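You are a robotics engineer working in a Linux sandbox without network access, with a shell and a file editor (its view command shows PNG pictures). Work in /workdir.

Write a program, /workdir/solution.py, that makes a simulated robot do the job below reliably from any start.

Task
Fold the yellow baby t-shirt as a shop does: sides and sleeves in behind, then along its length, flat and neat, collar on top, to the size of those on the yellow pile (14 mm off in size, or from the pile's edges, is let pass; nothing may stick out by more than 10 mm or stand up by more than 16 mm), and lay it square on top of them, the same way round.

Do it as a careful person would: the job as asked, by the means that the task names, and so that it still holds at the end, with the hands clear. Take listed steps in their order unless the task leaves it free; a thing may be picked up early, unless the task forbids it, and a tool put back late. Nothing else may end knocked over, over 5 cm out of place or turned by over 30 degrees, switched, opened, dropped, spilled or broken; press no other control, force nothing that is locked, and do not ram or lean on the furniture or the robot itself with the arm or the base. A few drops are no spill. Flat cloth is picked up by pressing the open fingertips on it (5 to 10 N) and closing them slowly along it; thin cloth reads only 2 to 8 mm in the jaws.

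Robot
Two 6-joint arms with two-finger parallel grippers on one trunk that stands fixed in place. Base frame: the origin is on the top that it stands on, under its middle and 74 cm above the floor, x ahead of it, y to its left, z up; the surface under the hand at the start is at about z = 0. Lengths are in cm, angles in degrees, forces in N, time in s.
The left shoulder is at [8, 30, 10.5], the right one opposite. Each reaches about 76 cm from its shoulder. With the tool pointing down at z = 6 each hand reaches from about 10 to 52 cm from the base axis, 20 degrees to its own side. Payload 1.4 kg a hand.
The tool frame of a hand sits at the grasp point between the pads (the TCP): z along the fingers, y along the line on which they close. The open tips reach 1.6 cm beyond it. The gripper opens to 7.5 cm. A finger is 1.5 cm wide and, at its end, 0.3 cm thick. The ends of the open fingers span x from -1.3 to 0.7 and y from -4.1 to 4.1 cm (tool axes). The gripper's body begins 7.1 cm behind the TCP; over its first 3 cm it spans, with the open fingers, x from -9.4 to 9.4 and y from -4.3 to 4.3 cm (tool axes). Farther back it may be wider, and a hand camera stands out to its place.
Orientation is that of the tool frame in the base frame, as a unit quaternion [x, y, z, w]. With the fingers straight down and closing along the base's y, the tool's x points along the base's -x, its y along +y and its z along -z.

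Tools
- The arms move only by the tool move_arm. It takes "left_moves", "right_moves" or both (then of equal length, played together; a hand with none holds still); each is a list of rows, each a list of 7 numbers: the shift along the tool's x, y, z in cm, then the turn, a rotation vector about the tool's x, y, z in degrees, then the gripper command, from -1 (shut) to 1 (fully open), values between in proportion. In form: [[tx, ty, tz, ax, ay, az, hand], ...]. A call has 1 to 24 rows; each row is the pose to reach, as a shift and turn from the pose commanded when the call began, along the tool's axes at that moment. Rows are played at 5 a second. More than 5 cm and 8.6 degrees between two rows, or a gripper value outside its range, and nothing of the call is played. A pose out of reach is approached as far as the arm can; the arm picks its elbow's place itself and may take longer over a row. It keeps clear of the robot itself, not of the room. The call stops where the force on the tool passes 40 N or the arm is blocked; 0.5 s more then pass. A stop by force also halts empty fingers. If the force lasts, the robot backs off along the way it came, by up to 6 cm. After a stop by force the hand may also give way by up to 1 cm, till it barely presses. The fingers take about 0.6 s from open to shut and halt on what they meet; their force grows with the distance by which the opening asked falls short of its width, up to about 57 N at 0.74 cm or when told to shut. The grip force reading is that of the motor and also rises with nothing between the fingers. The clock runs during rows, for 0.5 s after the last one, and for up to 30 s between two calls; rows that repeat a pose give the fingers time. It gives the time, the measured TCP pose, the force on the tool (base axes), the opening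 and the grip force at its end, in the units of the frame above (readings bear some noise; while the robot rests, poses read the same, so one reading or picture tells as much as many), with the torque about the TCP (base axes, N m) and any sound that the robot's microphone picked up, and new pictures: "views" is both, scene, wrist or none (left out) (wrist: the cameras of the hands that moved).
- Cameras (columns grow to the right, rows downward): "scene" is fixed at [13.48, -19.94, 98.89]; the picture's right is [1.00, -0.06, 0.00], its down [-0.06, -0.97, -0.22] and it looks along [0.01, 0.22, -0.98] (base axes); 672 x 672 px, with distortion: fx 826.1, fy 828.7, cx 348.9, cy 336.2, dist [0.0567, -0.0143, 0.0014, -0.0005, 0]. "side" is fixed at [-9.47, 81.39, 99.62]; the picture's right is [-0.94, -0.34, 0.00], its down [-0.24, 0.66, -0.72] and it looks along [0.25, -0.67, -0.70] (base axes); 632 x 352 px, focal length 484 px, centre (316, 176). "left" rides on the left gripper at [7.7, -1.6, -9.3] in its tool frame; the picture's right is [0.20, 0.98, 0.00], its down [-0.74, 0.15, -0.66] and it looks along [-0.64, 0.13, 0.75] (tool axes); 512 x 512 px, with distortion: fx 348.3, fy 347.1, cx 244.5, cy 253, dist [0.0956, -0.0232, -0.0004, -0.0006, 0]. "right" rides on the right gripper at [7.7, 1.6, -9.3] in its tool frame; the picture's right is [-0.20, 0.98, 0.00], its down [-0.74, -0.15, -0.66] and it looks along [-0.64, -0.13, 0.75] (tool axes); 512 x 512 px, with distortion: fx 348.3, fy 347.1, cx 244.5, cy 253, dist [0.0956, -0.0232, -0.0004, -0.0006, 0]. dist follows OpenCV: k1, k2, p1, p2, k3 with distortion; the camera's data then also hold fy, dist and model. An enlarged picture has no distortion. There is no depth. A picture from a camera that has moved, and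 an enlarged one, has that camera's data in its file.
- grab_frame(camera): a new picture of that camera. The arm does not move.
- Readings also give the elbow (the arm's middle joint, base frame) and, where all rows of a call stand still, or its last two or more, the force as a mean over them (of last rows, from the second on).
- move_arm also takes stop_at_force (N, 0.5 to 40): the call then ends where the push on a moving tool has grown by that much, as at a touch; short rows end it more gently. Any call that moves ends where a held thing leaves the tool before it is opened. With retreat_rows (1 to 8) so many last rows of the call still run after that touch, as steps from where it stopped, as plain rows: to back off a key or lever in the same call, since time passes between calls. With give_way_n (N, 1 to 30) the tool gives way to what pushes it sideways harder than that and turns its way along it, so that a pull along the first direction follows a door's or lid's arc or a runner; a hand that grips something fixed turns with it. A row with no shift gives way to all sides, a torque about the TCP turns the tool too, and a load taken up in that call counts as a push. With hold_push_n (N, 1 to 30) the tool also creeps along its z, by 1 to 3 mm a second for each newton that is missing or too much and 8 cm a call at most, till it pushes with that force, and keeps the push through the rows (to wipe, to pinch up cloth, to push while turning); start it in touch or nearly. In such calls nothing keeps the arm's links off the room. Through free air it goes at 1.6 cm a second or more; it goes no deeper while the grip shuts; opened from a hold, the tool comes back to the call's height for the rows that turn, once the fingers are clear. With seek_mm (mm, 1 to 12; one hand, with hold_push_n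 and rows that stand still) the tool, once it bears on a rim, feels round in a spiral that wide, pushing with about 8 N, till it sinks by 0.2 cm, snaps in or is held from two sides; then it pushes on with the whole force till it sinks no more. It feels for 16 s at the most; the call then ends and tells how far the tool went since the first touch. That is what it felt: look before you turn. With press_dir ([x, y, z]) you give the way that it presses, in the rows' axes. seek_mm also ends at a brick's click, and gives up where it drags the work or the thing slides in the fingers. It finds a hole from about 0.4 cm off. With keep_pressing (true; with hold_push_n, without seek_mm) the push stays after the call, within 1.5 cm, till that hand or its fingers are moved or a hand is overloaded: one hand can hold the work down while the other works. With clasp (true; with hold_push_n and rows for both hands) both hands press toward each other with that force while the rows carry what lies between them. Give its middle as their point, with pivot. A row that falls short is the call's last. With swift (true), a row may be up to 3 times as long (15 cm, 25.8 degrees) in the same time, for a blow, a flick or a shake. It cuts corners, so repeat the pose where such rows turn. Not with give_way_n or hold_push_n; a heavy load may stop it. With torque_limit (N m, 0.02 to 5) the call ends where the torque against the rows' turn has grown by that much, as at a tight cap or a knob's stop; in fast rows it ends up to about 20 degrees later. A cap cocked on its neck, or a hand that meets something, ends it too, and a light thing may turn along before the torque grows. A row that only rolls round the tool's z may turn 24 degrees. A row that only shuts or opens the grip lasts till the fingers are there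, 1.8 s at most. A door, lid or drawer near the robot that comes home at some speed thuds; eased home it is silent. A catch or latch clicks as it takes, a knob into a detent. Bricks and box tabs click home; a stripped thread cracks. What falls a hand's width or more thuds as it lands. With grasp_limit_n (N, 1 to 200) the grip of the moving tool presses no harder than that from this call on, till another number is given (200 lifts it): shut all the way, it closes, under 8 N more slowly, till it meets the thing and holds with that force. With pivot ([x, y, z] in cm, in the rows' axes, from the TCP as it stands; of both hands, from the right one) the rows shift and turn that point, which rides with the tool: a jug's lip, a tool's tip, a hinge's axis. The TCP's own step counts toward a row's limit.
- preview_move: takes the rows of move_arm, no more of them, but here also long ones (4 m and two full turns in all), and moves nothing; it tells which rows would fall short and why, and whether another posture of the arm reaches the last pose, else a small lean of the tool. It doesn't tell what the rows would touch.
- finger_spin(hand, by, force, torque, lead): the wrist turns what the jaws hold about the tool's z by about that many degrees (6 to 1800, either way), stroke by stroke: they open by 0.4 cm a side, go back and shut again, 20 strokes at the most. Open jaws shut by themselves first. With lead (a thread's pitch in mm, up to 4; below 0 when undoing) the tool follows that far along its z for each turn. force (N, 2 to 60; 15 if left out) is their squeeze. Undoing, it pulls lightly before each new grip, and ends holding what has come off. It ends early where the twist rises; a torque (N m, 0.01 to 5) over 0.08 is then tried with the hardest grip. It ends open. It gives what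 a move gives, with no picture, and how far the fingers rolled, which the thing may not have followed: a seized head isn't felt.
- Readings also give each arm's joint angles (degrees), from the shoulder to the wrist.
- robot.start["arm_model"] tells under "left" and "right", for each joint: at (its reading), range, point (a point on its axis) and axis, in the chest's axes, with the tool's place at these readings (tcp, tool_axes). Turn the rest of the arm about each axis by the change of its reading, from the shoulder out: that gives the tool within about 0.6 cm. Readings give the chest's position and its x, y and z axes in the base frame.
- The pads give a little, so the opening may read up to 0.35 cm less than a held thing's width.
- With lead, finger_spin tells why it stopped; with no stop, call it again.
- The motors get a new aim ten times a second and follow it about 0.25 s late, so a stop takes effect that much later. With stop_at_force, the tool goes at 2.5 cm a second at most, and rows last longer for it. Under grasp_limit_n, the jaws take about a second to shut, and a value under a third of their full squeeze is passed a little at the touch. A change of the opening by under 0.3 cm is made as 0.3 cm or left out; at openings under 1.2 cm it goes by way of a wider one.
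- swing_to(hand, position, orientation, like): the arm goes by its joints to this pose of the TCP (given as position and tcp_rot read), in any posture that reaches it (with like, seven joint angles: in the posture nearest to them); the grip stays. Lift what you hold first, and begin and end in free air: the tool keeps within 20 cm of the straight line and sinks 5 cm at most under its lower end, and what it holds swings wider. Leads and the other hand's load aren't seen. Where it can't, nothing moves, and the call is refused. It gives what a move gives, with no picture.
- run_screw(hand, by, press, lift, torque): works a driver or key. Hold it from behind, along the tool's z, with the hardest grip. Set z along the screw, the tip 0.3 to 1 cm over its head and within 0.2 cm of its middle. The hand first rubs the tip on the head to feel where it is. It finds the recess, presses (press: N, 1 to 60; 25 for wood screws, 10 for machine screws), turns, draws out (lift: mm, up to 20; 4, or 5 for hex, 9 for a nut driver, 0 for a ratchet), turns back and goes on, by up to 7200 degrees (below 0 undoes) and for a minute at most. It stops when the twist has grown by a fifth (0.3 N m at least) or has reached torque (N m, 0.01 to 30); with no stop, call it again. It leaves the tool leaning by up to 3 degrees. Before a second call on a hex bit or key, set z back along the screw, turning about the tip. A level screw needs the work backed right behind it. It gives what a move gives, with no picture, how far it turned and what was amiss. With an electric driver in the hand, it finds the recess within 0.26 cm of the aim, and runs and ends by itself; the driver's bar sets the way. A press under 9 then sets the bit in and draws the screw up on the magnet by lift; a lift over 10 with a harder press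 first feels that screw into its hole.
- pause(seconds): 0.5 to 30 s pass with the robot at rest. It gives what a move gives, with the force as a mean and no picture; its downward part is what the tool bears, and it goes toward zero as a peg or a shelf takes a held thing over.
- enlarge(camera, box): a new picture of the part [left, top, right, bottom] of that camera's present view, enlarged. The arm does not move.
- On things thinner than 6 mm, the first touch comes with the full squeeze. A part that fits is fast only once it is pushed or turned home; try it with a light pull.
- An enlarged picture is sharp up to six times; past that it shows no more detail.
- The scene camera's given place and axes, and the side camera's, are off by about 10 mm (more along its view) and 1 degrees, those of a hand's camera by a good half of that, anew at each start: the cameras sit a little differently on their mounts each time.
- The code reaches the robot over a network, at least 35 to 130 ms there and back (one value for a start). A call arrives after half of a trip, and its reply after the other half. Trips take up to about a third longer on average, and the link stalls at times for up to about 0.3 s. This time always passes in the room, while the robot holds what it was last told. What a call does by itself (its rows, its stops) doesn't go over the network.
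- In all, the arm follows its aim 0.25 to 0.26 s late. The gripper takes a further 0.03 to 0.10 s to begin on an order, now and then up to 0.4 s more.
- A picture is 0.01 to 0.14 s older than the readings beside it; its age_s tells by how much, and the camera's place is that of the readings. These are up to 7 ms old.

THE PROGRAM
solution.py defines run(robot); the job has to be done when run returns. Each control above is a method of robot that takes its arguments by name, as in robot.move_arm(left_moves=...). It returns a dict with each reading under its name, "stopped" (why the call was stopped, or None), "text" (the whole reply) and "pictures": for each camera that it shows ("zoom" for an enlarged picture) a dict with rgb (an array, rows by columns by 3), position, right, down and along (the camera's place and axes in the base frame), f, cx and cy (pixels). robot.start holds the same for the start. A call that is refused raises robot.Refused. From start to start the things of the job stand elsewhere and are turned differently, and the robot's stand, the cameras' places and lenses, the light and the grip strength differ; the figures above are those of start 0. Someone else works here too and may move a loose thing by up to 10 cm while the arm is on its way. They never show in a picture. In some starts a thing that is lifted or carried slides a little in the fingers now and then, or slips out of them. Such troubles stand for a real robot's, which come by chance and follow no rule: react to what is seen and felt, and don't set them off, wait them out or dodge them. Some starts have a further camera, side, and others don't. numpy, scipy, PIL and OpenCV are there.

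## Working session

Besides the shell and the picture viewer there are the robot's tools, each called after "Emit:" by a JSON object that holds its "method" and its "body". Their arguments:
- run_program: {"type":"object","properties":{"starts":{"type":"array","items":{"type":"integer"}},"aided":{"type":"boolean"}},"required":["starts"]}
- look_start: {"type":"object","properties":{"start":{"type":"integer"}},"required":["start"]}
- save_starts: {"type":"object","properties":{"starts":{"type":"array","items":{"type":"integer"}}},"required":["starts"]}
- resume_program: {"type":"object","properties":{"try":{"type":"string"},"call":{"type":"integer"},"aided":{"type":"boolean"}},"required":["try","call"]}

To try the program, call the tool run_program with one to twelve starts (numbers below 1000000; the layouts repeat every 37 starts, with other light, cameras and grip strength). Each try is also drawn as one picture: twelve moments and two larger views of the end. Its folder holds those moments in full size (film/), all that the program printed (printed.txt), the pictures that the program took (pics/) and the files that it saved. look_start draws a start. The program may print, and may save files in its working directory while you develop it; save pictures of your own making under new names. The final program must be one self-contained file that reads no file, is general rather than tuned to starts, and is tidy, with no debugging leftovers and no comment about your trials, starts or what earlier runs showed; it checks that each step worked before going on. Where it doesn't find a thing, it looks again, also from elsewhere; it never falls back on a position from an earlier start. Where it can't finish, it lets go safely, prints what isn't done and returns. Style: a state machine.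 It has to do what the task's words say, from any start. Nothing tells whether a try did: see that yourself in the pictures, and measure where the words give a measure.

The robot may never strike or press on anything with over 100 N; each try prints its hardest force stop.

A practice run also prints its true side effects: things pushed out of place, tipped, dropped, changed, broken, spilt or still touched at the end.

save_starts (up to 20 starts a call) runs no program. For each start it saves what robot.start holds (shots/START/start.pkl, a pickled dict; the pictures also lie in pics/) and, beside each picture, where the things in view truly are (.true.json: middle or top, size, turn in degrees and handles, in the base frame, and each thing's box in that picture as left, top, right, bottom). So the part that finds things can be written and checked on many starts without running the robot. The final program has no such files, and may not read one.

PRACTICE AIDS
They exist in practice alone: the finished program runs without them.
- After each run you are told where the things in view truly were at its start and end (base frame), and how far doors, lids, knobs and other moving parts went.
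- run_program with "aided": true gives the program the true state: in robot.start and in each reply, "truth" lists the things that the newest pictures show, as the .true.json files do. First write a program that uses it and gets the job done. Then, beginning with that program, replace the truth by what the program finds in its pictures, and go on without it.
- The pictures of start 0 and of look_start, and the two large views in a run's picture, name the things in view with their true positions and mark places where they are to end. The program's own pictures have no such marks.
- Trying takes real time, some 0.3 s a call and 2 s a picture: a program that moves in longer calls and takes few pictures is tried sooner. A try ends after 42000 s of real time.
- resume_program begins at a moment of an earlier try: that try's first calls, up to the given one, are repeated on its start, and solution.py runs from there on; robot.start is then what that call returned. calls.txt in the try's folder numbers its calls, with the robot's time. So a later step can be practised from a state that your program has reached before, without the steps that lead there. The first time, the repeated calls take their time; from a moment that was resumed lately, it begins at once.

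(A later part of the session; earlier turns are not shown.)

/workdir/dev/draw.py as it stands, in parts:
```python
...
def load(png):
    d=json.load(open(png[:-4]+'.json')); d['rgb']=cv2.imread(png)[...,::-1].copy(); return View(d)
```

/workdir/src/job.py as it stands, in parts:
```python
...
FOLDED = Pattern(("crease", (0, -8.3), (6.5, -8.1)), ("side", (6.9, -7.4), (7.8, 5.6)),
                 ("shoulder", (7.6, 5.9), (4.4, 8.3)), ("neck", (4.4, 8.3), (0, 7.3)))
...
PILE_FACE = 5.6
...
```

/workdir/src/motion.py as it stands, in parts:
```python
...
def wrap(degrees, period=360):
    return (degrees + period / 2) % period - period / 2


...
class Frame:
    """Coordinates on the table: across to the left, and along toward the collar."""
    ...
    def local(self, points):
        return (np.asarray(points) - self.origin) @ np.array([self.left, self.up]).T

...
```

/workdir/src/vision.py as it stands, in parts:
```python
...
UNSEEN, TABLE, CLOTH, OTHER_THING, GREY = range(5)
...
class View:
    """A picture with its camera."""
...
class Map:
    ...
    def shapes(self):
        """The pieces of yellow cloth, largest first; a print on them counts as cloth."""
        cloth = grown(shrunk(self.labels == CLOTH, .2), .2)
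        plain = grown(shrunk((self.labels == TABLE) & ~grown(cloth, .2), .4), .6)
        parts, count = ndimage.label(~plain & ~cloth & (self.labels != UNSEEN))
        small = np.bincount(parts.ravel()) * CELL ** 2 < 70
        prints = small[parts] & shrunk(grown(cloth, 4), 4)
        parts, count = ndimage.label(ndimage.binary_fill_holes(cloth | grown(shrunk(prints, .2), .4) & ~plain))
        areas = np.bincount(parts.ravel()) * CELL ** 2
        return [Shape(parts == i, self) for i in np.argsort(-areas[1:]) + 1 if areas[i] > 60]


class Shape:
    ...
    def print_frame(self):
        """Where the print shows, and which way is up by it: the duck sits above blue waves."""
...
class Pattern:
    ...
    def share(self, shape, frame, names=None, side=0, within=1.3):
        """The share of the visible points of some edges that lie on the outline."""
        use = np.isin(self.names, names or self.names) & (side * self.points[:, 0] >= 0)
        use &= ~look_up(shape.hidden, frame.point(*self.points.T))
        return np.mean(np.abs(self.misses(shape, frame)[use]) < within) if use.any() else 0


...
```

```bash
cd /workdir && cat src/job.py; cat dev/j.py; cat solution.py
```

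```text
from hands import *

# ---------------------------------------------------------------- the job

SHIRT_LENGTH = 33.8
FLAT = Pattern(("hem", (0, 0), (12.5, 0)), ("side", (12.5, 0), (12.9, 19.7)), ("sleeve", (12.9, 19.7), (16.3, 19.3)),
               ("sleeve", (16.3, 19.3), (20.1, 25.2)), ("sleeve", (20.1, 25.2), (13.2, 29.6)),
               ("shoulder", (13.2, 29.6), (6.2, 32.1)), ("collar", (6.2, 32.1), (4.4, SHIRT_LENGTH)),
               ("collar", (4.4, SHIRT_LENGTH), (0, 32.8)))
BODY_ONLY = Pattern(("hem", (0, 0), (12.5, 0)), ("side", (12.5, 0), (12.8, 14)))
FOLDED = Pattern(("crease", (0, -8.3), (6.5, -8.1)), ("side", (6.9, -7.4), (7.8, 5.6)),
                 ("shoulder", (7.6, 5.9), (4.4, 8.3)), ("neck", (4.4, 8.3), (0, 7.3)))
PRINT_PLACE = (.6, -4.4)
PILE_FACE = 5.6


def folded_shirt(view):
    """The frame of a shop-folded shirt on top of a pile in a view, and the share of its outline that shows."""
    found = [(0, None)]
    for shape in Map([view], PILE_FACE).shapes()[:3]:
        shape = shape.top()
        duck = shape.print_frame()
        if duck is None or shape.area > 340:
            continue
        frame = FOLDED.fit(shape, duck.angle + np.arange(-40, 41, 10))
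        if distance(frame.local(duck.origin), PRINT_PLACE) < 2 and FOLDED.share(shape, frame, within=.9) > .75:
            found.append((np.mean(~look_up(shape.hidden, frame.point(*FOLDED.points.T))), frame))
    return max(found, key=lambda f: f[0])[::-1]


def reach_across(frame):
    """Half the extent of a pile along y."""
    return np.abs([frame.left[1], frame.up[1]]) @ PILE_HALF


class Job(Hands):
    """Each state looks, acts and returns the next state; None ends the job."""

    def __init__(self, robot):
        super().__init__(robot)
        self.pile_shift = np.zeros(2)
        self.place = self.frame = None

    # -------- finding things

    def find_pile(self):
        """Look for the pile from above, and with the hands' cameras if too little of it shows."""
        self.park()
        view = self.scene()
        frame, shown = folded_shirt(view)
        if shown < .7:
            blobs = [s.centre for s in Map([view], PILE_FACE).shapes() if abs(s.centre[1]) > 15]
            guesses = [f.origin for f in (frame, self.pile) if f] + sorted(blobs, key=lambda b: -abs(b[1]))[:1]
            frame = self.search_pile(guesses + [np.array([25, y]) for y in (48, -48, 32, -32)])
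        self.pile = frame

    def search_pile(self, guesses):
        for point in guesses:
            for _ in range(3):
                view = self.overlook("left" if point[1] > 0 else "right", point)
                frame, _ = folded_shirt(view)
                near = [s.centre for s in Map([view], PILE_FACE).shapes() if distance(s.centre, point) < 20]
                if frame and distance(frame.origin, point) < 3.5:
                    return frame
                if not near:
                    break
                point = frame.origin if frame else near[0]
        raise Trouble("the pile is not found")

    def find_shirt(self, height=CLOTH_HEIGHT):
        self.park()
        shapes = Map([self.scene().blank(self.pile, PILE_HALF + 1.2, PILE_HEIGHT)], height).shapes()
        if not shapes:
            raise Trouble("the shirt is not found")
        return shapes[0]

    def move_pile(self, target, height=PILE_HEIGHT - 1):
        pile, self.pile = self.pile, None
        try:
            self.drag(pile.origin, target, height)
        finally:
            self.pile = Frame(target, pile.angle)
        self.pile_shift += target - pile.origin

    # -------- states

    def survey(self):
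        """Find the pile and choose where the shirt is to lie face down, making room for its sleeves."""
        self.find_pile()
        side = np.sign(self.pile.origin[1])
        room = abs(self.pile.origin[1]) - reach_across(self.pile)
        if room < 20:
            self.move_pile(self.pile.origin + [0, side * (22 - room)])
            return self.survey
        self.park()
        edge, middle = Map([self.scene()], 0).far_edge(), side * min(room - 25, 0)
        self.place = (Frame((min(edge - 3, 49), middle), 180) if self.pile.up[0] > 0
                      else Frame((np.clip(edge - SHIRT_LENGTH, 9, 13), middle), 0))
        return self.spread

    def spread(self):
        """Lift the shirt by its cuffs and lay it out face up, its collar part folded under."""
        shape = self.find_shirt()
        duck, face_up = shape.print_frame(), Frame(self.place.origin, self.place.angle + 180)
        if duck is None:
            raise Trouble("the shirt's front does not show")
        cuffs, grips, paths = shape.both_cuffs(duck), {}, {}
        forward = face_up.up[0]
        for hand in HANDS:
            _, corner, end, side = cuffs[int(face_up.side(hand) < 0)]
            grip = grips[hand] = Grip(corner + 1.9 * end, side, 2, jaws=bearing(end))
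            y = self.place.origin[1] + 17.6 * SIDE[hand]
            top, stop = np.array([30 - 6 * forward, y]), 31 + 12 * forward
            paths[hand] = grip.approach() + [
                Stop(at(grip.spot, 5), grip.jaws, HOLD), Stop(at((grip.spot + top) / 2, 15)), Stop(at(top, 27)),
                Stop((stop - 25 * forward, y, 23), 0), Stop((stop - 13.8 * forward, y, 13), 0, HOLD),
                Stop((stop - 2.5 * forward, y, 3), 0, HOLD, speed=16), Stop((stop, y, 1.5), 0, HOLD, speed=12)]
            paths[hand] += leaving(paths[hand][-1], np.array([0, SIDE[hand]]))
        plan = self.plan(paths)
        if plan.clash > 0 or plan.cost > 120:
            target = np.array([26, self.place.origin[1]])
            self.drag(shape.centre, target, 0, np.clip(wrap(face_up.angle + 55 - duck.angle), -45, 45))
            return self.spread
        self.take(plan, grips, shape)
        self.play(plan, 7)
        self.let_go(plan, 3.5)
        return self.turn_over

    def turn_over(self):
        """Turn the body over by its hem, so that the whole shirt lies face down."""
        shape = self.find_shirt()
        body = BODY_ONLY.fit(shape, self.place.angle + np.arange(150, 211, 10))
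        crease = body.local(shape.edge(body.point(0, 5), body.up))[1]
        grips, paths = {}, {}
        for hand in HANDS:
            outward = body.side(hand) * body.left
            corner = shape.farthest(outward - 2 * body.up)
            grip = grips[hand] = Grip(shape.edge(corner - 1.3 * outward + 3 * body.up, -body.up), body.up)
            across = body.side(hand) * min(abs(body.local(grip.point)[0]) + .2, 11.4)
            fold, end = body.point(across, crease), self.place.point(-across, 1)
            jaws = grip.jaws + wrap(self.place.angle + 180 - body.angle)
            paths[hand] = grip.approach() + [
                Stop(at(fold - body.up * (crease - 1) * np.cos(a), (crease - 1) * np.sin(a)), grip.jaws, HOLD, speed=16)
                for a in np.radians([25, 55, 85])] + [
                Stop(at(end + 4 * self.place.up, 15), jaws, HOLD, speed=16),
                Stop(at(end + 5 * self.place.up, 5.5), jaws, HOLD, speed=12),
                Stop(at(end, 1.2), jaws, HOLD, 10 * self.place.up, speed=10)]
            paths[hand] += leaving(paths[hand][-1], -self.place.up)
        plan = self.plan(paths)
        self.take(plan, grips, shape)
        self.let_go(plan)
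        return self.straighten

    def straighten(self):
        """Draw the shoulders away from the hem until the shirt lies flat."""
        shape = self.find_shirt()
        upper = FLAT.fit(shape, self.place.angle + np.arange(-30, 31, 10), ("sleeve", "shoulder", "collar"))
        slack = upper.local(shape.outline)[:, 1].min()
        if slack > 1:
            goal = self.place.shifted(0, 1)
            moves = {}
            for hand in HANDS:
                sign = upper.side(hand)
                moves[hand] = (upper.point(12.5 * sign, 27), goal.point(12.7 * sign, 27), upper.angle + 115 * sign,
                               wrap(goal.angle - upper.angle))
            self.play(self.drag_plan(moves, -.4), opening=6)
        return None
"""dev harness round src/job.py"""
import sys,os,time,pickle,traceback; sys.path[:0]=['/workdir/src','/workdir/dev']
from job import *
import job,hands,vision
from h import variant,startno,Proxy,A
class DJ(Job):
    def __init__(s,robot,state=None):
        s.f=open('log.txt','w',buffering=1); s.t0=time.time(); s.n=0; s.keep=[]
        if not state: Job.__init__(s,Proxy(robot)); return
        s.robot=Proxy(robot); d=pickle.load(open(state if state[0]=='/' else '/workdir/runs/'+state+'.pkl','rb')); s.robot.calls=d.pop('calls'); s.robot.truth=d.pop('truth'); s.__dict__.update(d)
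    def log(s,*a): print(*a,file=s.f)
    def save(s,name):
        d={k:v for k,v in s.__dict__.items() if k not in('f','robot','t0','keep')}; d['reading']={k:v for k,v in s.reading.items() if k!='pictures'}
        pickle.dump(dict(d,calls=s.robot.calls,truth=s.robot.truth),open(name+'.pkl','wb'))
    def plan(s,paths):
        t=time.process_time(); p=super().plan(paths); s.last=p; return p
    def play(s,plan,*a,**k):
        if plan.done==0: s.log(f'  plan cost={plan.cost:.0f} clash={plan.clash:.1f}')
        super().play(plan,*a,**k)
    def send(s,nodes,**k):
        try: super().send(nodes,**k)
        finally:
            s.log(f"  #{s.robot.calls} t={s.reading['time_s']:.0f} w={time.time()-s.t0:.0f}",*[f"|{h[0]} {s.tip(h).round(1)} d={(s.tip(h)-s.aim[h][:3]).round(1)} {s.aim[h][3:].round()} o={s.opening(h)}" for h in nodes])
    def rejoined(s,nodes): s.log('DETOUR',[l[:150] for l in s.reading['text'].split('\n') if 'reach' in l]); return super().rejoined(nodes)
    def pinch(s,grips):
        c=s.robot.calls
        try: super().pinch(grips)
        finally: s.log('PINCH calls',s.robot.calls-c,*[(h[0],s.opening(h)) for h in grips])
    def offset(s,h,shape):
        n=len(s.calibration.rays); o=super().offset(h,shape); s.log('OFFSET',h,o.round(2) if len(s.calibration.rays)>n else None); return o
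    def things(s): t=s.robot.truth; return [] if not t else t['things'] if isinstance(t,dict) else t
    def find_pile(s):
        super().find_pile(); P=[x for x in s.things() if x['name'].startswith('folded')]; s.log('PILE',s.pile.origin.round(1),round(s.pile.angle%360),*[(x['centre'],x['yaw']+90) for x in P if x['centre'][2]>4])
    def find_shirt(s,*a,**k):
        sh=super().find_shirt(*a,**k); s.n+=1; v=sh.map.view; c=s.place.point(0,17) if s.place else sh.centre; s.picture(f'p{s.n:02d}',v,Frame(c,0),26,sh.map.height,sh)
        x=[x for x in s.things() if x['name'].startswith('yellow baby')]; s.log('SHIRT',s.n,round(sh.area),*[f"top={t['top_z']} z={t['centre'][2]} open={t['lies_open']}" for t in x]); return sh
    def picture(s,name,v,F,half,z,sh=None,n=420):
        U,L=np.meshgrid(np.linspace(half,-half,n),np.linspace(half,-half,n),indexing='ij'); im=cv2.remap(v.rgb,v.pixels(np.dstack([F.point(L,U),np.full(U.shape,z)])).astype(np.float32),None,cv2.INTER_CUBIC)
        if sh is not None:
            for l in ((half-F.local(sh.outline[::4]))*n/2/half).astype(int): cv2.circle(im,tuple(int(x) for x in l),0,(255,0,0),-1)
        cv2.imwrite(name+'.jpg',im[...,::-1])
    def drive(s,first='survey',until=None,limit=30):
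        state=getattr(s,first); errs=0
        for k in range(limit):
            name=state.__name__; s.log('STATE',name,'call',s.robot.calls); s.save(f'{name}_{s.robot.calls}')
            if name==until: break
            try: state=state()
            except Trouble as e:
                s.log('TROUBLE',e); print('TROUBLE',name,str(e)[:80]); errs+=1
                if errs>2: break
                try: s.shift({h:(0,0,0) for h in HANDS},opening=4)
                except Trouble: pass
            if state is None: break
    def rest(s):
        try: s.go({h:[Stop((40,30*SIDE[h],16),90,HOLD,(0,0))] for h in HANDS})
        except Trouble: pass
import sys; sys.path.insert(0,'/workdir/dev')
from j import *
def run(robot):
    b=DJ(robot)
    try: b.drive(limit=9); b.find_shirt(); b.save(f'end_{b.robot.calls}')
    except Exception: b.log(traceback.format_exc()); print('CRASH')
    b.rest()
```

```bash
cd /workdir; cat tmp/t4.py; cat dev/h.py | head -80; cat dev/row.py
```

```text
import sys,pickle,glob,time; sys.path[:0]=['/workdir/src']
from job import *
for r in sorted(glob.glob('/workdir/runs/072_start*')):
    d=pickle.load(open(r+'/data.pkl','rb')); t=d['truth']; t=t['things'] if isinstance(t,dict) else t; top=max([x for x in t if x['name'].startswith('folded')],key=lambda x:x['centre'][2]); F=Frame(top['centre'][:2],top['yaw']+90); out=[]
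    for x in d['D']:
        for c,p in x['pictures'].items():
            if x['name']=='park' and c!='scene': continue
            f,sh=folded_shirt(View(p)); out.append(x['name'][0]+(':-' if f is None else f':{F.local(f.origin).round(1)}{wrap(f.angle-F.angle):.0f}/{sh:.1f}'.replace(' ',',').replace(',,',',')))
    print(r[-7:],*out)
s=pickle.load(open('/workdir/shots/0/start.pkl','rb')); print(s['arm_model']['left']['range'])
"""dev harness round src/motion.py"""
import sys,os,time,pickle; sys.path[:0]=['/workdir/src','/workdir/dev']
from motion import *
from lib import project,topview,rigid2
from tv import grid
A=np.array
REF=[[21.0, 5.8, 0.2], [18.4, 2.6, 0.2], [28.9, -4.2, 0.2], [13.4, -1.0, 1.2],[16.7, 9.4, 0.3]]
def startno(): return int(os.getcwd().split('start')[-1].split('_')[0]) if 'start' in os.getcwd() else 0
def variant():
    import fcntl
    with open('/workdir/tmp/queue','r+') as f:
        fcntl.flock(f,fcntl.LOCK_EX); L=f.read().split('\n'); f.seek(0); f.truncate(); f.write('\n'.join(L[1:]))
    print('variant',L[0]); return eval('dict('+L[0]+')')
class Proxy:
    def __init__(s,robot): s._r=robot; s.start=robot.start; s.Refused=robot.Refused; s.calls=0; s.truth=robot.start.get('truth')
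    def __getattr__(s,n):
        def f(**k):
            r=getattr(s._r,n)(**k); s.calls+=1
            if r.get('truth'): s.truth=r['truth']
            return r
        return f
class Dev(Motion):
    def __init__(s,robot,state=None):
        s.f=open('log.txt','w',buffering=1); s.t0=time.time(); s.mem={}; s.start=startno(); s.tag=''
        if not state: return super().__init__(Proxy(robot))
        s.robot=Proxy(robot); d=pickle.load(open('/workdir/runs/'+state+'.pkl','rb')); s.robot.calls,s.robot.truth=d.pop('calls'),d.pop('truth'); s.__dict__.update(d); s.pile_top=6
        if not isinstance(s.pile,Frame): s.pile=Frame(s.mem['pile'][:2],s.mem['pyaw']+90)
    def log(s,*a): print(*a,file=s.f)
    def save(s,name):
        s.log('SAVE',name,s.robot.calls); pickle.dump(dict({k:getattr(s,k) for k in('arm','aim','grip','reading','mem','pile')},calls=s.robot.calls,truth=s.robot.truth),open(name+'.pkl','wb'))
    def things(s): t=s.robot.truth; return t['things'] if isinstance(t,dict) else t
    def shirt(s): return next((x for x in s.things() if x['name'].startswith('yellow baby')),None)
    def plan(s,paths):
        t=time.process_time(); p=super().plan(paths); s.log(f'  plan cost={p.cost:.1f} clash={p.clash:.1f} cpu={time.process_time()-t:.1f}'); return p
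    def send(s,nodes,**k):
        try: super().send(nodes,**k)
        except Trouble as e: s.log('TROUBLE',e,[l for l in s.reading['text'].split('\n') if 'reach' in l]); raise
        finally:
            s.log(f"{s.tag} #{s.robot.calls} t={s.reading['time_s']} w={time.time()-s.t0:.0f}",*[f"| {h[0]} {s.tip(h).round(1)} d={(s.tip(h)-s.aim[h][:3]).round(1)} {s.aim[h][3:].round()} o={s.opening(h)}" for h in nodes])
    def cam(s,c):
        if c not in s.mem: s.mem[c]={k:v for k,v in s.robot.grab_frame(camera=c)['pictures'][c].items() if k!='rgb'}
        return s.mem[c]
    def zoom(s,name,c,half=24,z=0):
        cam=s.cam('scene'); u=project(cam,A([[c[0]+i*half,c[1]+j*half,z] for i in(-1,1) for j in(-1,1)])); m=project(cam,at(c,z))[0]; r=min(335,np.linalg.norm(u[0]-u[1])*.58)
        m=np.clip(m,r,672-r); p=s.robot.enlarge(camera='scene',box=[int(v) for v in(*(m-r),*(m+r))])['pictures']['zoom']
        x,y,res=(c[0]-half,c[0]+half),(c[1]-half,c[1]+half),300/half
        cv2.imwrite(name+'.jpg',grid(topview(p,z,x,y,res),x,y,res)[...,::-1])
        x=s.shirt() if s.robot.truth else None
        if x: s.log('   truth',name,*[f'{k}={x[k]}'.replace(' ','') for k in('centre','top_z','own_corners','neck','lies_open','corners') if k in x])
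    def sideview(s,name,c,half=15):
        cam=s.cam('side'); m=project(cam,A(c,float))[0]; r=min(170,half*cam['f']/distance(c,cam['position'])); m=np.clip(m,r,[632-r,352-r])
        cv2.imwrite(name+'.jpg',cv2.resize(s.robot.enlarge(camera='side',box=[int(v) for v in(*(m-r),*(m+r))])['pictures']['zoom']['rgb'],(600,600))[...,::-1])
    def approach(s,tracks,z=-.8,lean=None):
        """tracks: hand -> [(point,jaws), stops...]"""
        paths={}
        for h,t in tracks.items():
            p,j=t[0]
            l=lean[h] if lean else (0,0); paths[h]=[Stop(at(p,9),j,FREE,l),Stop(at(p,max(z,0)+3.3),j,TOUCH,l),Stop(at(p,z),j,TOUCH,l,speed=9)]+list(t[1:])
        return s.plan(paths)
    def pinch(s,plan,op=4,over=1):
        hands=list(plan.nodes); s.tag='down'; s.play(plan,2,opening=op); todo=hands
        for k in range(3):
            s.tag='close'; s.shift({h:[0,0,-.03*(over>1)*over] for h in todo},rows=over,opening=0,over=over)
            s.log('PINCH',k,over,*[(h,s.opening(h)) for h in todo])
            todo=[h for h in todo if s.opening(h)<.1]
            if not todo: return
            s.tag='retry'; s.shift({h:[0,0,2.5] for h in todo},rows=2); s.shift({h:[0,0,0] for h in todo},opening=op+1); s.shift({h:[0,0,-2.8] for h in todo},rows=3)
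        raise Trouble('pinch')
    def release(s,op=3,hands=HANDS):
        s.tag='open'; s.shift({h:[0,0,0] for h in hands},opening=op)
    def park(s,hands=HANDS,up=7):
        s.tag='park'; s.go({h:[Stop(s.aim[h][:3]+[0,0,up],s.aim[h][3]+90,HOLD),Stop([27,SIDE[h]*42,14],None)] for h in hands})
import sys,cv2,numpy as np,glob,os
# row.py RUN names... : the pictures that exist, side by side
T=[]
for r in sorted(glob.glob(f'/workdir/runs/{sys.argv[1]}*'),key=lambda r:(int(r.split("start")[-1].split("_")[0]),r)):
    for n in sys.argv[2:]:
        if os.path.exists(f'{r}/{n}.jpg'):
            s=int(os.environ.get('S',380)); im=cv2.resize(cv2.imread(f'{r}/{n}.jpg'),(s,s),interpolation=cv2.INTER_AREA); cv2.putText(im,r.split("/")[-1].replace("_start","-")+n,(4,20),0,.7,(0,0,255),2); T.append(im)
T=T or [np.zeros((20,20,3),np.uint8)]; c=min(len(T),int(os.environ.get('C',4))); T+=[0*T[0]]*(-len(T)%c)
cv2.imwrite('/workdir/tmp/a.jpg',np.vstack([np.hstack(T[i:i+c]) for i in range(0,len(T),c)]),[1,92])
```

```bash
cd /workdir && cat dev/e.py; cat dev/g.py; ls runs | tail -40
```

```text
from p import *
def wview(b,h):
    v=V.View(b.reading['pictures'][h]); r=b.reading
    m=V.mount_error(v,A(r[h+'_position']),Rotation.from_quat(r[h+'_tcp_rot']),b.opening(h)); b.log('  mount',h,m if m is None else m.round(2))
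    if m is not None: b.mem['mount'+h]=m
    return v.moved(np.r_[b.mem.get('mount'+h,np.zeros(3))@v.axes,0,0,0])
def edge_at(b,h,view,p,v,name=None,height=.3,span=3.5):
    """where the cloth begins along v, from p"""
    n=heading(bearing(v)+90); T,S=np.meshgrid(np.arange(-span,span,.05),np.linspace(-.5,.5,7))
    px=view.pixels(np.dstack([p+T[...,None]*v+S[...,None]*n,np.full(T.shape,height)])).astype(np.float32)
    L=cv2.remap(view.labels,px,None,cv2.INTER_NEAREST); vote=((L==V.CLOTH)*1.-(L==V.TABLE)).sum(0); k=np.argmin(np.cumsum(vote)); d=T[0,k]
    if name:
        T,S=np.meshgrid(np.linspace(-7,7,400),np.linspace(7,-7,400)); px=view.pixels(np.dstack([p+T[...,None]*v+S[...,None]*n,np.full(T.shape,height)])).astype(np.float32)
        im=cv2.remap(view.rgb,px,None,cv2.INTER_LINEAR); cv2.drawMarker(im,(200,200),(0,0,255),0,12); cv2.drawMarker(im,(int(200+d*400/14),200),(255,0,0),0,12); cv2.imwrite(name+'.jpg',im[...,::-1])
    return d
def edgegrip(b,spots,op=3.5,bite=1.6,z=-.7,name=None,lean=None,hover=2.2,height=.3,stay=0):
    """spots: hand -> (edge point, inward). Returns the true edge points (arm coordinates)."""
    L=lambda h:lean[h] if lean else (0,0)
    b.tag='hover'; b.go({h:[Stop(at(p+v*(bite-op/2),8),bearing(v),FREE,L(h)),Stop(at(p+v*(bite-op/2),hover),bearing(v),TOUCH,L(h),speed=14)] for h,(p,v) in spots.items()},opening=op,views='wrist')
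    E={}; sh={}
    for h,(p,v) in spots.items():
        t=b.tip(h)[:2]; d=edge_at(b,h,wview(b,h),t,v,name and name+h[0],height); E[h]=p+v*((t+v*d-p)@v); sh[h]=v*(d+bite-op/2); b.log('  edge',h,round(d,2),'moved',round((E[h]-p)@v,2))
    b.tag='down'; b.send({h:b.aim[h]+A([np.r_[sh[h],0,0,0,0],np.r_[sh[h],(z-hover)/2,0,0,0],np.r_[sh[h],z-hover,0,0,0]]) for h in spots})
    b.tag='close'; b.shift({h:np.r_[spots[h][1]*stay*op/2,0] for h in spots},rows=1+(stay!=0),opening=0,over=1+(stay!=0)); b.log('PINCH',name,*[(h,b.opening(h)) for h in spots])
    return E
def flipover(b,moves,hk=.85,zr=1.,wipe=2.,rel=2.,tilt=20,grip=.8,look=None,press=True,z0=0):
    """moves: hand -> (edge, target)"""
    tr={}; Hd=(1,1,1)
    for h,(e,t) in moves.items():
        v=unit(t-e); j=b.aim[h][3]+90; c=(e+t)/2; r=distance(e,t)/2-grip; base=b.aim[h][4:]*0
        tr[h]=[Stop(at(c-v*r*np.cos(a),.4+(zr-.4)*a/np.pi+hk*r*np.sin(a)),j,Hd,base-v*tilt*a/np.pi,speed=14) for a in np.radians([35,70,110,145,180])]
    plan=b.plan(tr); b.tag='flip'
    if look: b.play(plan,2); look()
    b.play(plan); b.release(rel,list(moves)); U={h:unit(t-e) for h,(e,t) in moves.items()}
    b.shift({h:np.r_[U[h]*wipe,.3] for h in moves},rows=2); b.shift({h:[0,0,5] for h in moves},rows=2)

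def scene(b,F,along=17):
    v=V.View(b.robot.grab_frame(camera='scene')['pictures']['scene']).moved(calib(b))
    return min(V.Map([v],b.mem.get('z',.4)).shapes(),key=lambda s:distance(s.centre,F.point(0,along)))
def widths(b,F,sh,levels=(2,8,12,16,20,24,28,30)):
    L=F.local(sh.outline); out=[]
    for u in levels:
        a=L[np.abs(L[:,1]-u)<.6,0]; out.append(f'{u}:{a.max():.1f}/{a.min():.1f}' if len(a) else f'{u}:-')
    b.log('   widths',*out,'along',L[:,1].min().round(1),L[:,1].max().round(1))
def patch(view,p,v,span=6,height=.3,step=.1):
    n=heading(bearing(v)+90); T,S=np.meshgrid(np.arange(-span,span,step),np.arange(span,-span,-step)); P=p+T[...,None]*v+S[...,None]*n
    px=view.pixels(np.dstack([P,np.full(T.shape,height)])).astype(np.float32)
    return P,cv2.remap(view.labels,px,None,cv2.INTER_NEAREST),cv2.remap(view.rgb,px,None,cv2.INTER_LINEAR)
def corner_at(b,view,p,out,name=None,height=.3):
    P,L,im=patch(view,p,-out,height=height); m=cv2.morphologyEx((L==V.CLOTH).astype(np.uint8),cv2.MORPH_OPEN,np.ones((4,4),np.uint8))>0
    m&=np.linalg.norm(P-p,axis=-1)<5; parts=ndimage.label(m)[0]; near=(np.linalg.norm(P-p+out*3,axis=-1)<3.5)&m; m=np.isin(parts,parts[near]); d=(P-p)@out; top=m&(d>d[m].max()-.5); c=P[top].mean(0); c=c+out*(d[m].max()-(c-p)@out)
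    if name:
        im=cv2.resize(im,(480,480)); k=np.unravel_index(np.argmin(np.linalg.norm(P-c,axis=-1)),m.shape); cv2.drawMarker(im,(240,240),(0,0,255),0,12); cv2.drawMarker(im,(int(k[1]*4),int(k[0]*4)),(255,0,0),0,12); cv2.imwrite(name+'.jpg',im[...,::-1])
    return c
def flip2(b,moves,shape=None,op=3.5,bite=1.6,z=-.7,hk=.85,zr=1.,wipe=1.,rel=2.,tilt=15,grip=.8,name=None,hover=2.2,dry=False,look=None,splay=None,height=.3,speed=14,fall=None,angles=(35,70,110,145,180)):
    """moves: hand -> dict(p=landmark, out=direction of the corner (None: straight edge), g=grip point, v=inward, t=target of the grip point, j1=end jaws)"""
    def paths(sh):
        tr={}
        for h,m in moves.items():
            g,t,v=m['g']+sh[h],m['t']+sh[h],m['v']; w=unit(t-g); c=(g+t)/2; r=distance(g,t)/2-grip; j=bearing(v); dj=m.get('dj',0); L=m.get('lean',np.zeros(2)); s=g+v*(bite-op/2)
            tr[h]=[Stop(at(s,8),j,FREE,L),Stop(at(s,hover),j,TOUCH,L,speed=14),Stop(at(s,z),j,TOUCH,L,speed=9)]+[Stop(at(c-w*r*np.cos(a)+m.get('bias',0)*np.sin(a),.4+(zr-.4)*a/np.pi+hk*r*np.sin(a)),j+dj*a/np.pi,(1,1,1),L-w*tilt*a/np.pi,speed=fall if fall and a>1.6 else speed) for a in np.radians(angles)]
            e=tr[h][-1]; tr[h]+=[Stop(e.tip+np.r_[w*wipe,.3],e.jaws,(1,1,1),e.lean,speed=10),Stop(e.tip+np.r_[w*(wipe+.5),5],e.jaws,HOLD,L)]
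        return tr
    plan=b.plan(paths({h:np.zeros(2) for h in moves}))
    if dry: return plan
    b.tag='hover'; b.play(plan,1,opening=op,views='wrist'); sh={}
    for h,m in moves.items():
        view=wview(b,h); err=b.tip(h)[:2]-b.aim[h][:2]
        if shape is False: sh[h]=-err
        elif shape is not None:
            t0=time.process_time(); v2,ch,q=V.register(view.blank(b.pile,PILE_HALF+1.5,6.5),b.tip(h),shape,9,3); sh[h]=-ch-err; b.log('  reg',h,ch.round(2),round(q,2),round(time.process_time()-t0,2))
            if name:
                P,L,im=patch(v2,m['g'],m['v'],8,.4,.04); l=np.c_[(shape.outline-m['g'])@m['v'],-(shape.outline-m['g'])@heading(bearing(m['v'])+90)]/.04+200
                for u in l.astype(int): cv2.circle(im,tuple(int(x) for x in u),1,(255,0,0),-1)
                cv2.drawMarker(im,(200,200),(0,0,255),0,12); cv2.imwrite(name+h[0]+'.jpg',im[...,::-1])
        elif m.get('out') is not None: sh[h]=corner_at(b,view,m['p'],m['out'],name and name+h[0],height)-m['p']-err
        else: sh[h]=m['v']*edge_at(b,h,view,m['g']+err,m['v'],name and name+h[0],height)
        b.log('  shift',h,sh[h].round(2)); plan.nodes[h][plan.done:,:2]+=sh[h]
    b.tag='down'; b.shift({h:np.r_[sh[h],0] for h in moves},rows=2); b.play(plan,2)
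    b.tag='close'; b.shift({h:[0,0,0] for h in moves},opening=0); b.log('PINCH',name,*[(h,b.opening(h)) for h in moves]); b.tag='flip'
    if look: b.play(plan,4); look()
    if fall: b.play(plan,4)
    b.play(plan,7,**(dict(swift=True) if fall else {})); b.release(rel,list(moves)); b.play(plan)
def mirror(F,p,c): l=F.local(p); return F.point(2*c-l[0],l[1])
def cuffflip(b,F,h,c=7.9,mode='corner',**k):
    s=F.side(h); sh=scene(b,F); out=s*F.left; p=sh.farthest(out); b.log('cuff',h,F.local(p).round(1)); g=p; v=-out; dj=0
    if mode=='top':
        L=F.local(sh.outline); m=(np.abs(np.linalg.norm(sh.outline-p,axis=1)-3)<.3)&(L[:,1]>F.local(p)[1]); g=sh.outline[m].mean(0)
    if mode=='mid':
        L=F.local(sh.outline); m=(np.abs(np.linalg.norm(sh.outline-p,axis=1)-2.5)<.3)&(L[:,1]<F.local(p)[1]); g=sh.outline[m].mean(0)
    flip2(b,{h:dict(p=p,out=out,g=g,v=v,t=mirror(F,g,s*c))},name='c',**{**dict(bite=2.2,op=4),**k})
def carry2(b,K,G,u,z0=6,op=5,bite=2.8,z=-1.,w=(8.15,8.15),stay=.5,lift=None,back=None,tilt=15,dry=False,look=None,rel=3.5,taut=0,name='g',zr=1.6):
    """K, G: frames at the packet's middle; u: where along the sides to grip"""
    S=u+8.9; lift=S*.9+1.5 if lift is None else lift; back=S*.6 if back is None else back; turn=wrap(G.angle-K.angle); tr={}; Hd=(2,1,1); W={}
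    for h in HANDS:
        s=K.side(h); e=w[int(s<0)]; v=-s*K.left; j=bearing(v); g=K.point(s*(e-bite+op/2),u); c=e-bite+op/2*(1-stay); W[h]=v
        Q=lambda a,z:at(G.point(s*(c+taut),a),z0+z); L=-s*G.left*tilt; M=V.Frame((K.origin+G.origin)/2,K.angle+turn/2)
        tr[h]=[Stop(at(g,9),j),Stop(at(g,3.8),j,TOUCH,speed=14),Stop(at(g,z),j,TOUCH,speed=9),Stop(at(K.point(s*c,u-back*.2),4),j,Hd,v*tilt*.5,speed=10),Stop(at(K.point(s*(c+taut),u-back*.7),lift+2),j,Hd,v*tilt,speed=12),
            Stop(at(M.point(s*(c+taut),u-back),z0+lift+1),j+turn/2,LOOSE,-s*M.left*tilt,speed=14),Stop(Q(u-back,lift+1),j+turn,LOOSE,L,speed=14),Stop(Q(u-back,lift),j+turn,LOOSE,L,speed=3),Stop(Q(u-back*.7,lift*.65+.35*zr),j+turn,Hd,L,speed=8),Stop(Q(u-back*.2,lift*.2+.8*zr),j+turn,Hd,L,speed=8),Stop(Q(u,zr),j+turn,Hd,L,speed=6),
            Stop(Q(u,zr+5)+np.r_[s*G.left*2,0],j+turn,HOLD,L)]
    plan=b.plan(tr)
    if dry: return plan
    b.tag='down'; b.play(plan,2,opening=op); b.tag='close'; b.shift({h:np.r_[W[h]*op/2*stay,0] for h in HANDS},rows=2,opening=0,over=2); b.log('PINCH',*[b.opening(h) for h in HANDS]); b.tag='carry'
    b.play(plan,5)
    if look: look()
    b.play(plan,10); b.release(rel); b.play(plan)

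def nearest(sh,p): return sh.outline[np.argmin(np.linalg.norm(sh.outline-p,axis=1))]
def hems(b,F,c=8.3,u=1.8,**k):
    sh=scene(b,F); L=F.local(sh.outline); mv={}
    for h in HANDS:
        s=F.side(h); corner=sh.farthest(s*F.left-1.3*F.up); m=(np.abs(np.linalg.norm(sh.outline-corner,axis=1)-u)<.3)&(L[:,1]>F.local(corner)[1]+.7); g=sh.outline[m].mean(0) if m.any() else corner
        mv[h]=dict(g=g,v=-s*F.left,t=F.point(s*(2*c-12.5),u)); b.log('hem',h,F.local(g).round(1))
    flip2(b,mv,sh,name='h',**{**dict(hk=1.,tilt=0),**k}); away(b)
def sleeve(b,F,h,c=8.5,d=3,up=0,dj=0,bias=0,**k):
    s=F.side(h); sh=scene(b,F); p=sh.farthest(s*F.left); L=F.local(sh.outline); b.log('cuff',h,F.local(p).round(1))
    m=(np.abs(np.linalg.norm(sh.outline-p,axis=1)-abs(d))<.3)&(np.sign(d)*(L[:,1]-F.local(p)[1])>0); g=sh.outline[m].mean(0) if d else p
    flip2(b,{h:dict(g=g,v=-s*F.left,t=mirror(F,g,s*c)+up*F.up,dj=s*dj,bias=bias*F.up)},sh,name='c',**{**dict(bite=2.,op=4),**k}); away(b,[h])

def collarover(b,F,ang=0,w=6.6,splay=12,dj=None,L=17.9,inn=0,**k):
    sh=scene(b,F); P=F.local(sh.outline); top=P[:,1].max(); mid=P[np.abs(P[:,1]-26)<2,0]; mid=(mid.max()+mid.min())/2; c=top-L; mv={}
    for h in HANDS:
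        s=F.side(h); out=np.cos(np.radians(ang))*F.up+np.sin(np.radians(ang))*s*F.left; p=F.point(mid+s*w,top-4)
        ray=p+np.arange(0,6,.05)[:,None]*out; g=ray[np.argmax(sh.gaps(ray)>0)]; l=F.local(g); b.log('shoulder',h,l.round(1))
        mv[h]=dict(g=g,v=-out,t=F.point(l[0]-s*inn,2*c-l[1]),lean=-s*F.left*splay,dj=(2*ang if dj is None else dj)*np.sign(wrap(bearing(F.up)-bearing(s*F.left))))
    flip2(b,mv,False,name='k',**{**dict(zr=2.2,tilt=0,bite=2.2,op=4,angles=(45,90,125,155,180)),**k}); away(b)
    K=Frame(F.point(mid,c-8.9),F.angle+180); b.mem['K']=K; return K
"""dev harness round src/hands.py"""
from e import *
import hands as H
from hands import Grip,arc
class B(Dev,H.Hands):
    def __init__(s,robot,state):
        Dev.__init__(s,robot,state); s.mount={h:np.zeros(3) for h in HANDS}
        s.calibration=V.Calibration(s.robot.grab_frame(camera='scene')['pictures']['scene']); s.calibration.change=calib(s)
    pinch=H.Hands.pinch; park=H.Hands.park
    def offset(s,h,shape):
        o=H.Hands.offset(s,h,shape); s.log('  offset',h,None if o is None else o.round(2)); return o
def collarpaths(F,pts,c,rise=.85,rest=2.2,tilt=0,splay=50,bite=2.6,op=4,stay=.5,first='left',drag=0,scoop=0,roll=180,z=-.8,out=0):
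    G={}; tr={}
    for h in HANDS:
        s=F.side(h); p=pts[h]; l=F.local(p); n=-s*F.left
        g=G[h]=Grip(p,n,bite,op,stay); above,lk,hov,down=g.approach(n*scoop); down.tip[2]=z; held=p+n*(1-out)
        st=arc(Grip(held-F.up*-.8,n),F.point(F.local(held)[0],2*c-l[1]-.8),rise,rest,0,tilt,n*splay,drag)
        for x,k in zip(st,(.2,.4,.6,.8,1,1,1)): x.jaws=g.jaws-s*roll*k
        st[5].tip=st[4].tip+at(-2*n,.8); st[6].tip=st[4].tip+at(-4*n,6)
        aside=Stop(at(held,2),g.jaws,H.STEADY,n*splay*.85,speed=9); wait=Stop(at(g.spot-n*7,7),g.jaws,HOLD,n*30)
        tr[h]=([wait,hov,down,aside,aside,aside] if h==first else [wait,wait,wait,wait,hov,down])+st
    return G,tr
def collar2(b,F,u=2.5,L=17.9,look=None,rel=2,**k):
    sh=scene(b,F); P=F.local(sh.outline); top=P[:,1].max(); mid=P[np.abs(P[:,1]-26)<2,0]; mid=(mid.max()+mid.min())/2; c=top-L; pts={}; first=k.get('first','left'); second=OTHER[first]
    for h in HANDS:
        s=F.side(h); ray=F.point(mid+s*np.arange(4,10,.05),top-2-u); pts[h]=ray[np.argmax(sh.gaps(ray)>0)]; b.log('shoulder',h,F.local(pts[h]).round(1))
    G,tr=collarpaths(F,pts,c,**k); plan=b.plan(tr)
    for h in HANDS: b.log(h,[plan.nodes[h][m][3:].round().astype(int).tolist() for m in plan.marks])
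    b.play(plan,2,opening=G[first].opening); b.pinch({first:G[first]}); b.play(plan,5); b.pinch({second:G[second]})
    if look: b.play(plan,-5); look()
    b.let_go(plan,rel); b.park(); K=b.mem['K']=Frame(F.point(mid,c-8.9),F.angle+180); return K
040_start0
041_start0
042_start0
043_start0
044_start0
045_start0
046_start0
047_start0
048_start0
049_start0
050_start0
051_start0
052_start0
053_start0
054_start0
055_start0
056_start0
057_start0
058_start0
059_start0
060_start0
061_start0
062_start0
063_start0
064_start0
065_start0
066_start0
067_start0
068_start0
069_start0
070_start0
071_start0
072_start0
072_start20
072_start23
072_start28
072_start31
072_start33
073_start0
074_start0
```

```bash
cd /workdir && cat > tmp/t5.py <<'E'
import sys,pickle,glob,time; sys.path[:0]=['/workdir/src']
from job import *
T=[]
for r in sorted(glob.glob('/workdir/runs/072_start*')):
    d=pickle.load(open(r+'/data.pkl','rb')); t=d['truth']; t=t['things'] if isinstance(t,dict) else t; top=max([x for x in t if x['name'].startswith('folded')],key=lambda x:x['centre'][2]); F=Frame(top['centre'][:2],top['yaw']+90)
    for x in d['D']:
        for c,p in x['pictures'].items():
            if x['name']=='park' or c=='scene': continue
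            v=View(p)
            if -v.axes[2][2]<.9: continue
            m=Map([v],PILE_FACE); sh=m.shapes(); msg=''
            if sh:
                s=sh[0].top(); duck=s.print_frame(); msg=f'{sh[0].area:.0f} {s.area:.0f}'
                if duck:
                    fr=FOLDED.fit(s,duck.angle+np.arange(-40,41,10)); msg+=f' duck {wrap(duck.angle-F.angle):.0f} {fr.local(duck.origin).round(1)} share {FOLDED.share(s,fr,within=.9):.2f} {F.local(fr.origin).round(1)} {wrap(fr.angle-F.angle):.0f}'
            print(r[-7:],x['name'],c,v.position.round(),v.axes[2].round(2),msg)
            col=np.array([[0,0,0],[120,80,40],[255,255,0],[0,0,255],[128,128,128]],np.uint8)
            T.append(np.vstack([cv2.resize(v.rgb,(256,256)),cv2.resize(col[v.labels],(256,256))]))
cv2.imwrite('/workdir/tmp/a.jpg',np.hstack(T[:7])[...,::-1])
E
python3 tmp/t5.py
```

```text
_start0 side right [ 24. -23.  24.] [-0.08 -0.34 -0.94] 165 162
start20 side right [ 24. -16.  24.] [ 0.   -0.23 -0.97] 240 240 duck 24 [-0.5 -5. ] share 0.86 [ 0.6 -0.2] -7
start23 side left [23. 33. 24.] [ 0.16 -0.17 -0.97] 152 150
start28 side left [26. 25. 24.] [-0.1   0.2  -0.98] 180 175
start31 side right [ 32. -22.  24.] [-0.08 -0.21 -0.97] 157 154
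start33 side right [ 29. -32.  24.] [ 0.16  0.18 -0.97] 199 194
```

View /workdir/tmp/a.jpg

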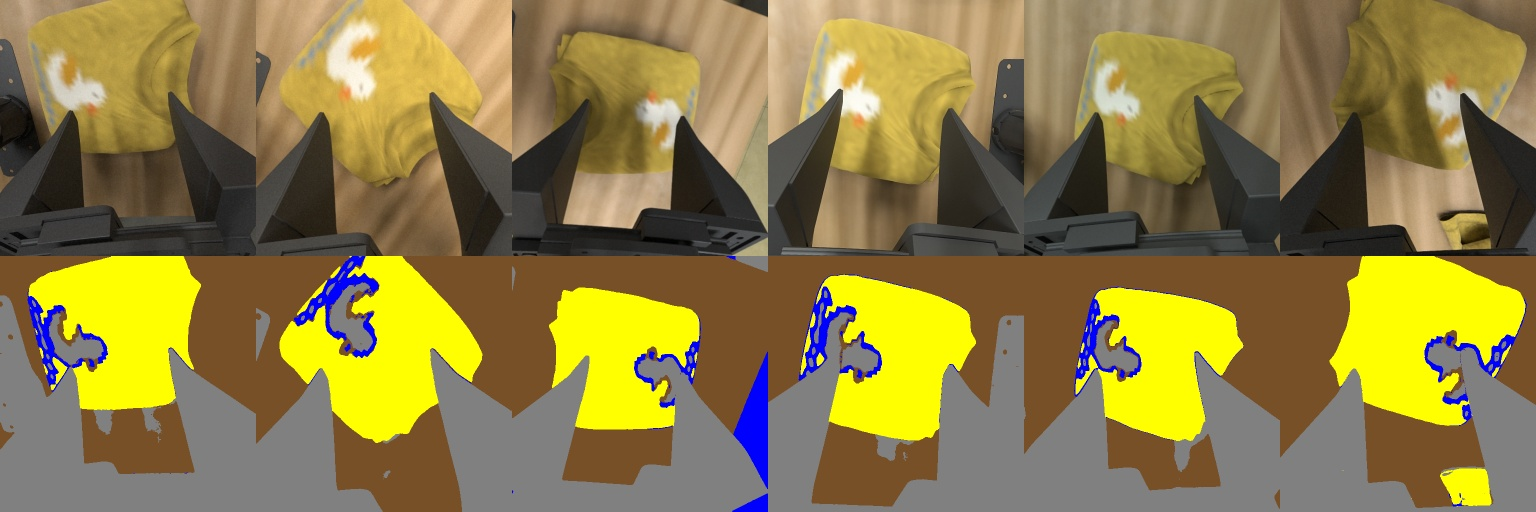

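```bash
cd /workdir && python3 - <<'E'
s=open('src/vision.py').read()
s=s.replace("""        parts, count = ndimage.label(~plain & ~cloth & (self.labels != UNSEEN))
""","""        if not cloth.any():
            return []
        plain |= self.rgb.max(2) < .6 * np.median(self.rgb.max(2)[cloth])
        parts, count = ndimage.label(~plain & ~cloth)
""")
open('src/vision.py','w').write(s)
E
python3 tmp/t5.py; python3 tmp/t4.py; ls tmp/*.py dev/
```

```text
_start0 side right [ 24. -23.  24.] [-0.08 -0.34 -0.94] 194 193 duck -173 [-0.6  4.3] share 0.90 [ 0.7 -1.3] -172
start20 side right [ 24. -16.  24.] [ 0.   -0.23 -0.97] 240 240 duck 24 [-0.5 -5. ] share 0.86 [ 0.6 -0.2] -7
start23 side left [23. 33. 24.] [ 0.16 -0.17 -0.97] 171 171 duck 175 [0.3 3. ] share 0.76 [ 0.9 -0.5] 179
start28 side left [26. 25. 24.] [-0.1   0.2  -0.98] 210 209 duck 23 [ 0.7 -4.1] share 1.00 [-0.2  0.6] -2
start31 side right [ 32. -22.  24.] [-0.08 -0.21 -0.97] 182 181 duck 177 [-0.7  4.3] share 0.84 [-0.9  0.6] -178
start33 side right [ 29. -32.  24.] [ 0.16  0.18 -0.97] 219 219 duck 163 [-0.7  2.9] share 1.00 [-1.3 -0.5] 180
_start0 p:[,0.2,-2.3]1/1.0 t:[,0.5,-2.2]1/0.6 t:- t:- t:- t:[-0.2,-2.9]-9/0.3 s:- s:- r:-
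start20 p:[,1.5,-0.2]1/1.0 t:[,1.5,-0.2]1/1.0 t:[,1.5,-0.2]1/1.0 t:- t:[,1.4,-0.3]2/0.8 t:[,1.5,-0.2]1/0.8 s:- s:[,0.6,-0.2]-7/0.7 r:-
start23 p:[-2.1,-0.1]1/1.0 t:- t:- t:- t:- t:- s:- s:-
start28 p:[-1.5,-0.6]2/1.0 t:[-1.4,-0.7]2/0.9 t:- t:- t:- t:- s:[-0.2,0.6]-2/0.7 s:- r:-
start31 p:[,1.2,-1.3]-1/0.5 t:[,1.2,-1.3]-1/0.5 t:[,1.2,-1.3]-1/0.4 t:[,2.,-1.3]-4/0.2 t:[,0.4,-1.3]-5/0.3 t:[,1.2,-1.3]-1/0.4 s:- s:-
start33 p:[-0.1,-0.7]2/1.0 t:- t:- t:- t:- t:- s:- s:-
[[-148.0, 173.0], [-88.0, 118.0], [0.0, 0.0], [2.0, 175.0], [-88.0, 88.0], [2.0, 178.0], [-118.0, 118.0]]
tmp/col.py
tmp/cov.py
tmp/fit.py
tmp/fit2.py
tmp/fit3.py
tmp/heap.py
tmp/k.py
tmp/k2.py
tmp/lab.py
tmp/lay.py
tmp/mont.py
tmp/reach.py
tmp/t.py
tmp/t1.py
tmp/t2.py
tmp/t3.py
tmp/t4.py
tmp/t5.py
tmp/tips.py
tmp/tpl.py
tmp/v.py
tmp/z.py

dev/:
__pycache__
draw.py
e.py
g.py
grid.py
h.py
j.py
lib.py
mot.py
p.py
row.py
st.py
steps.py
tv.py
```

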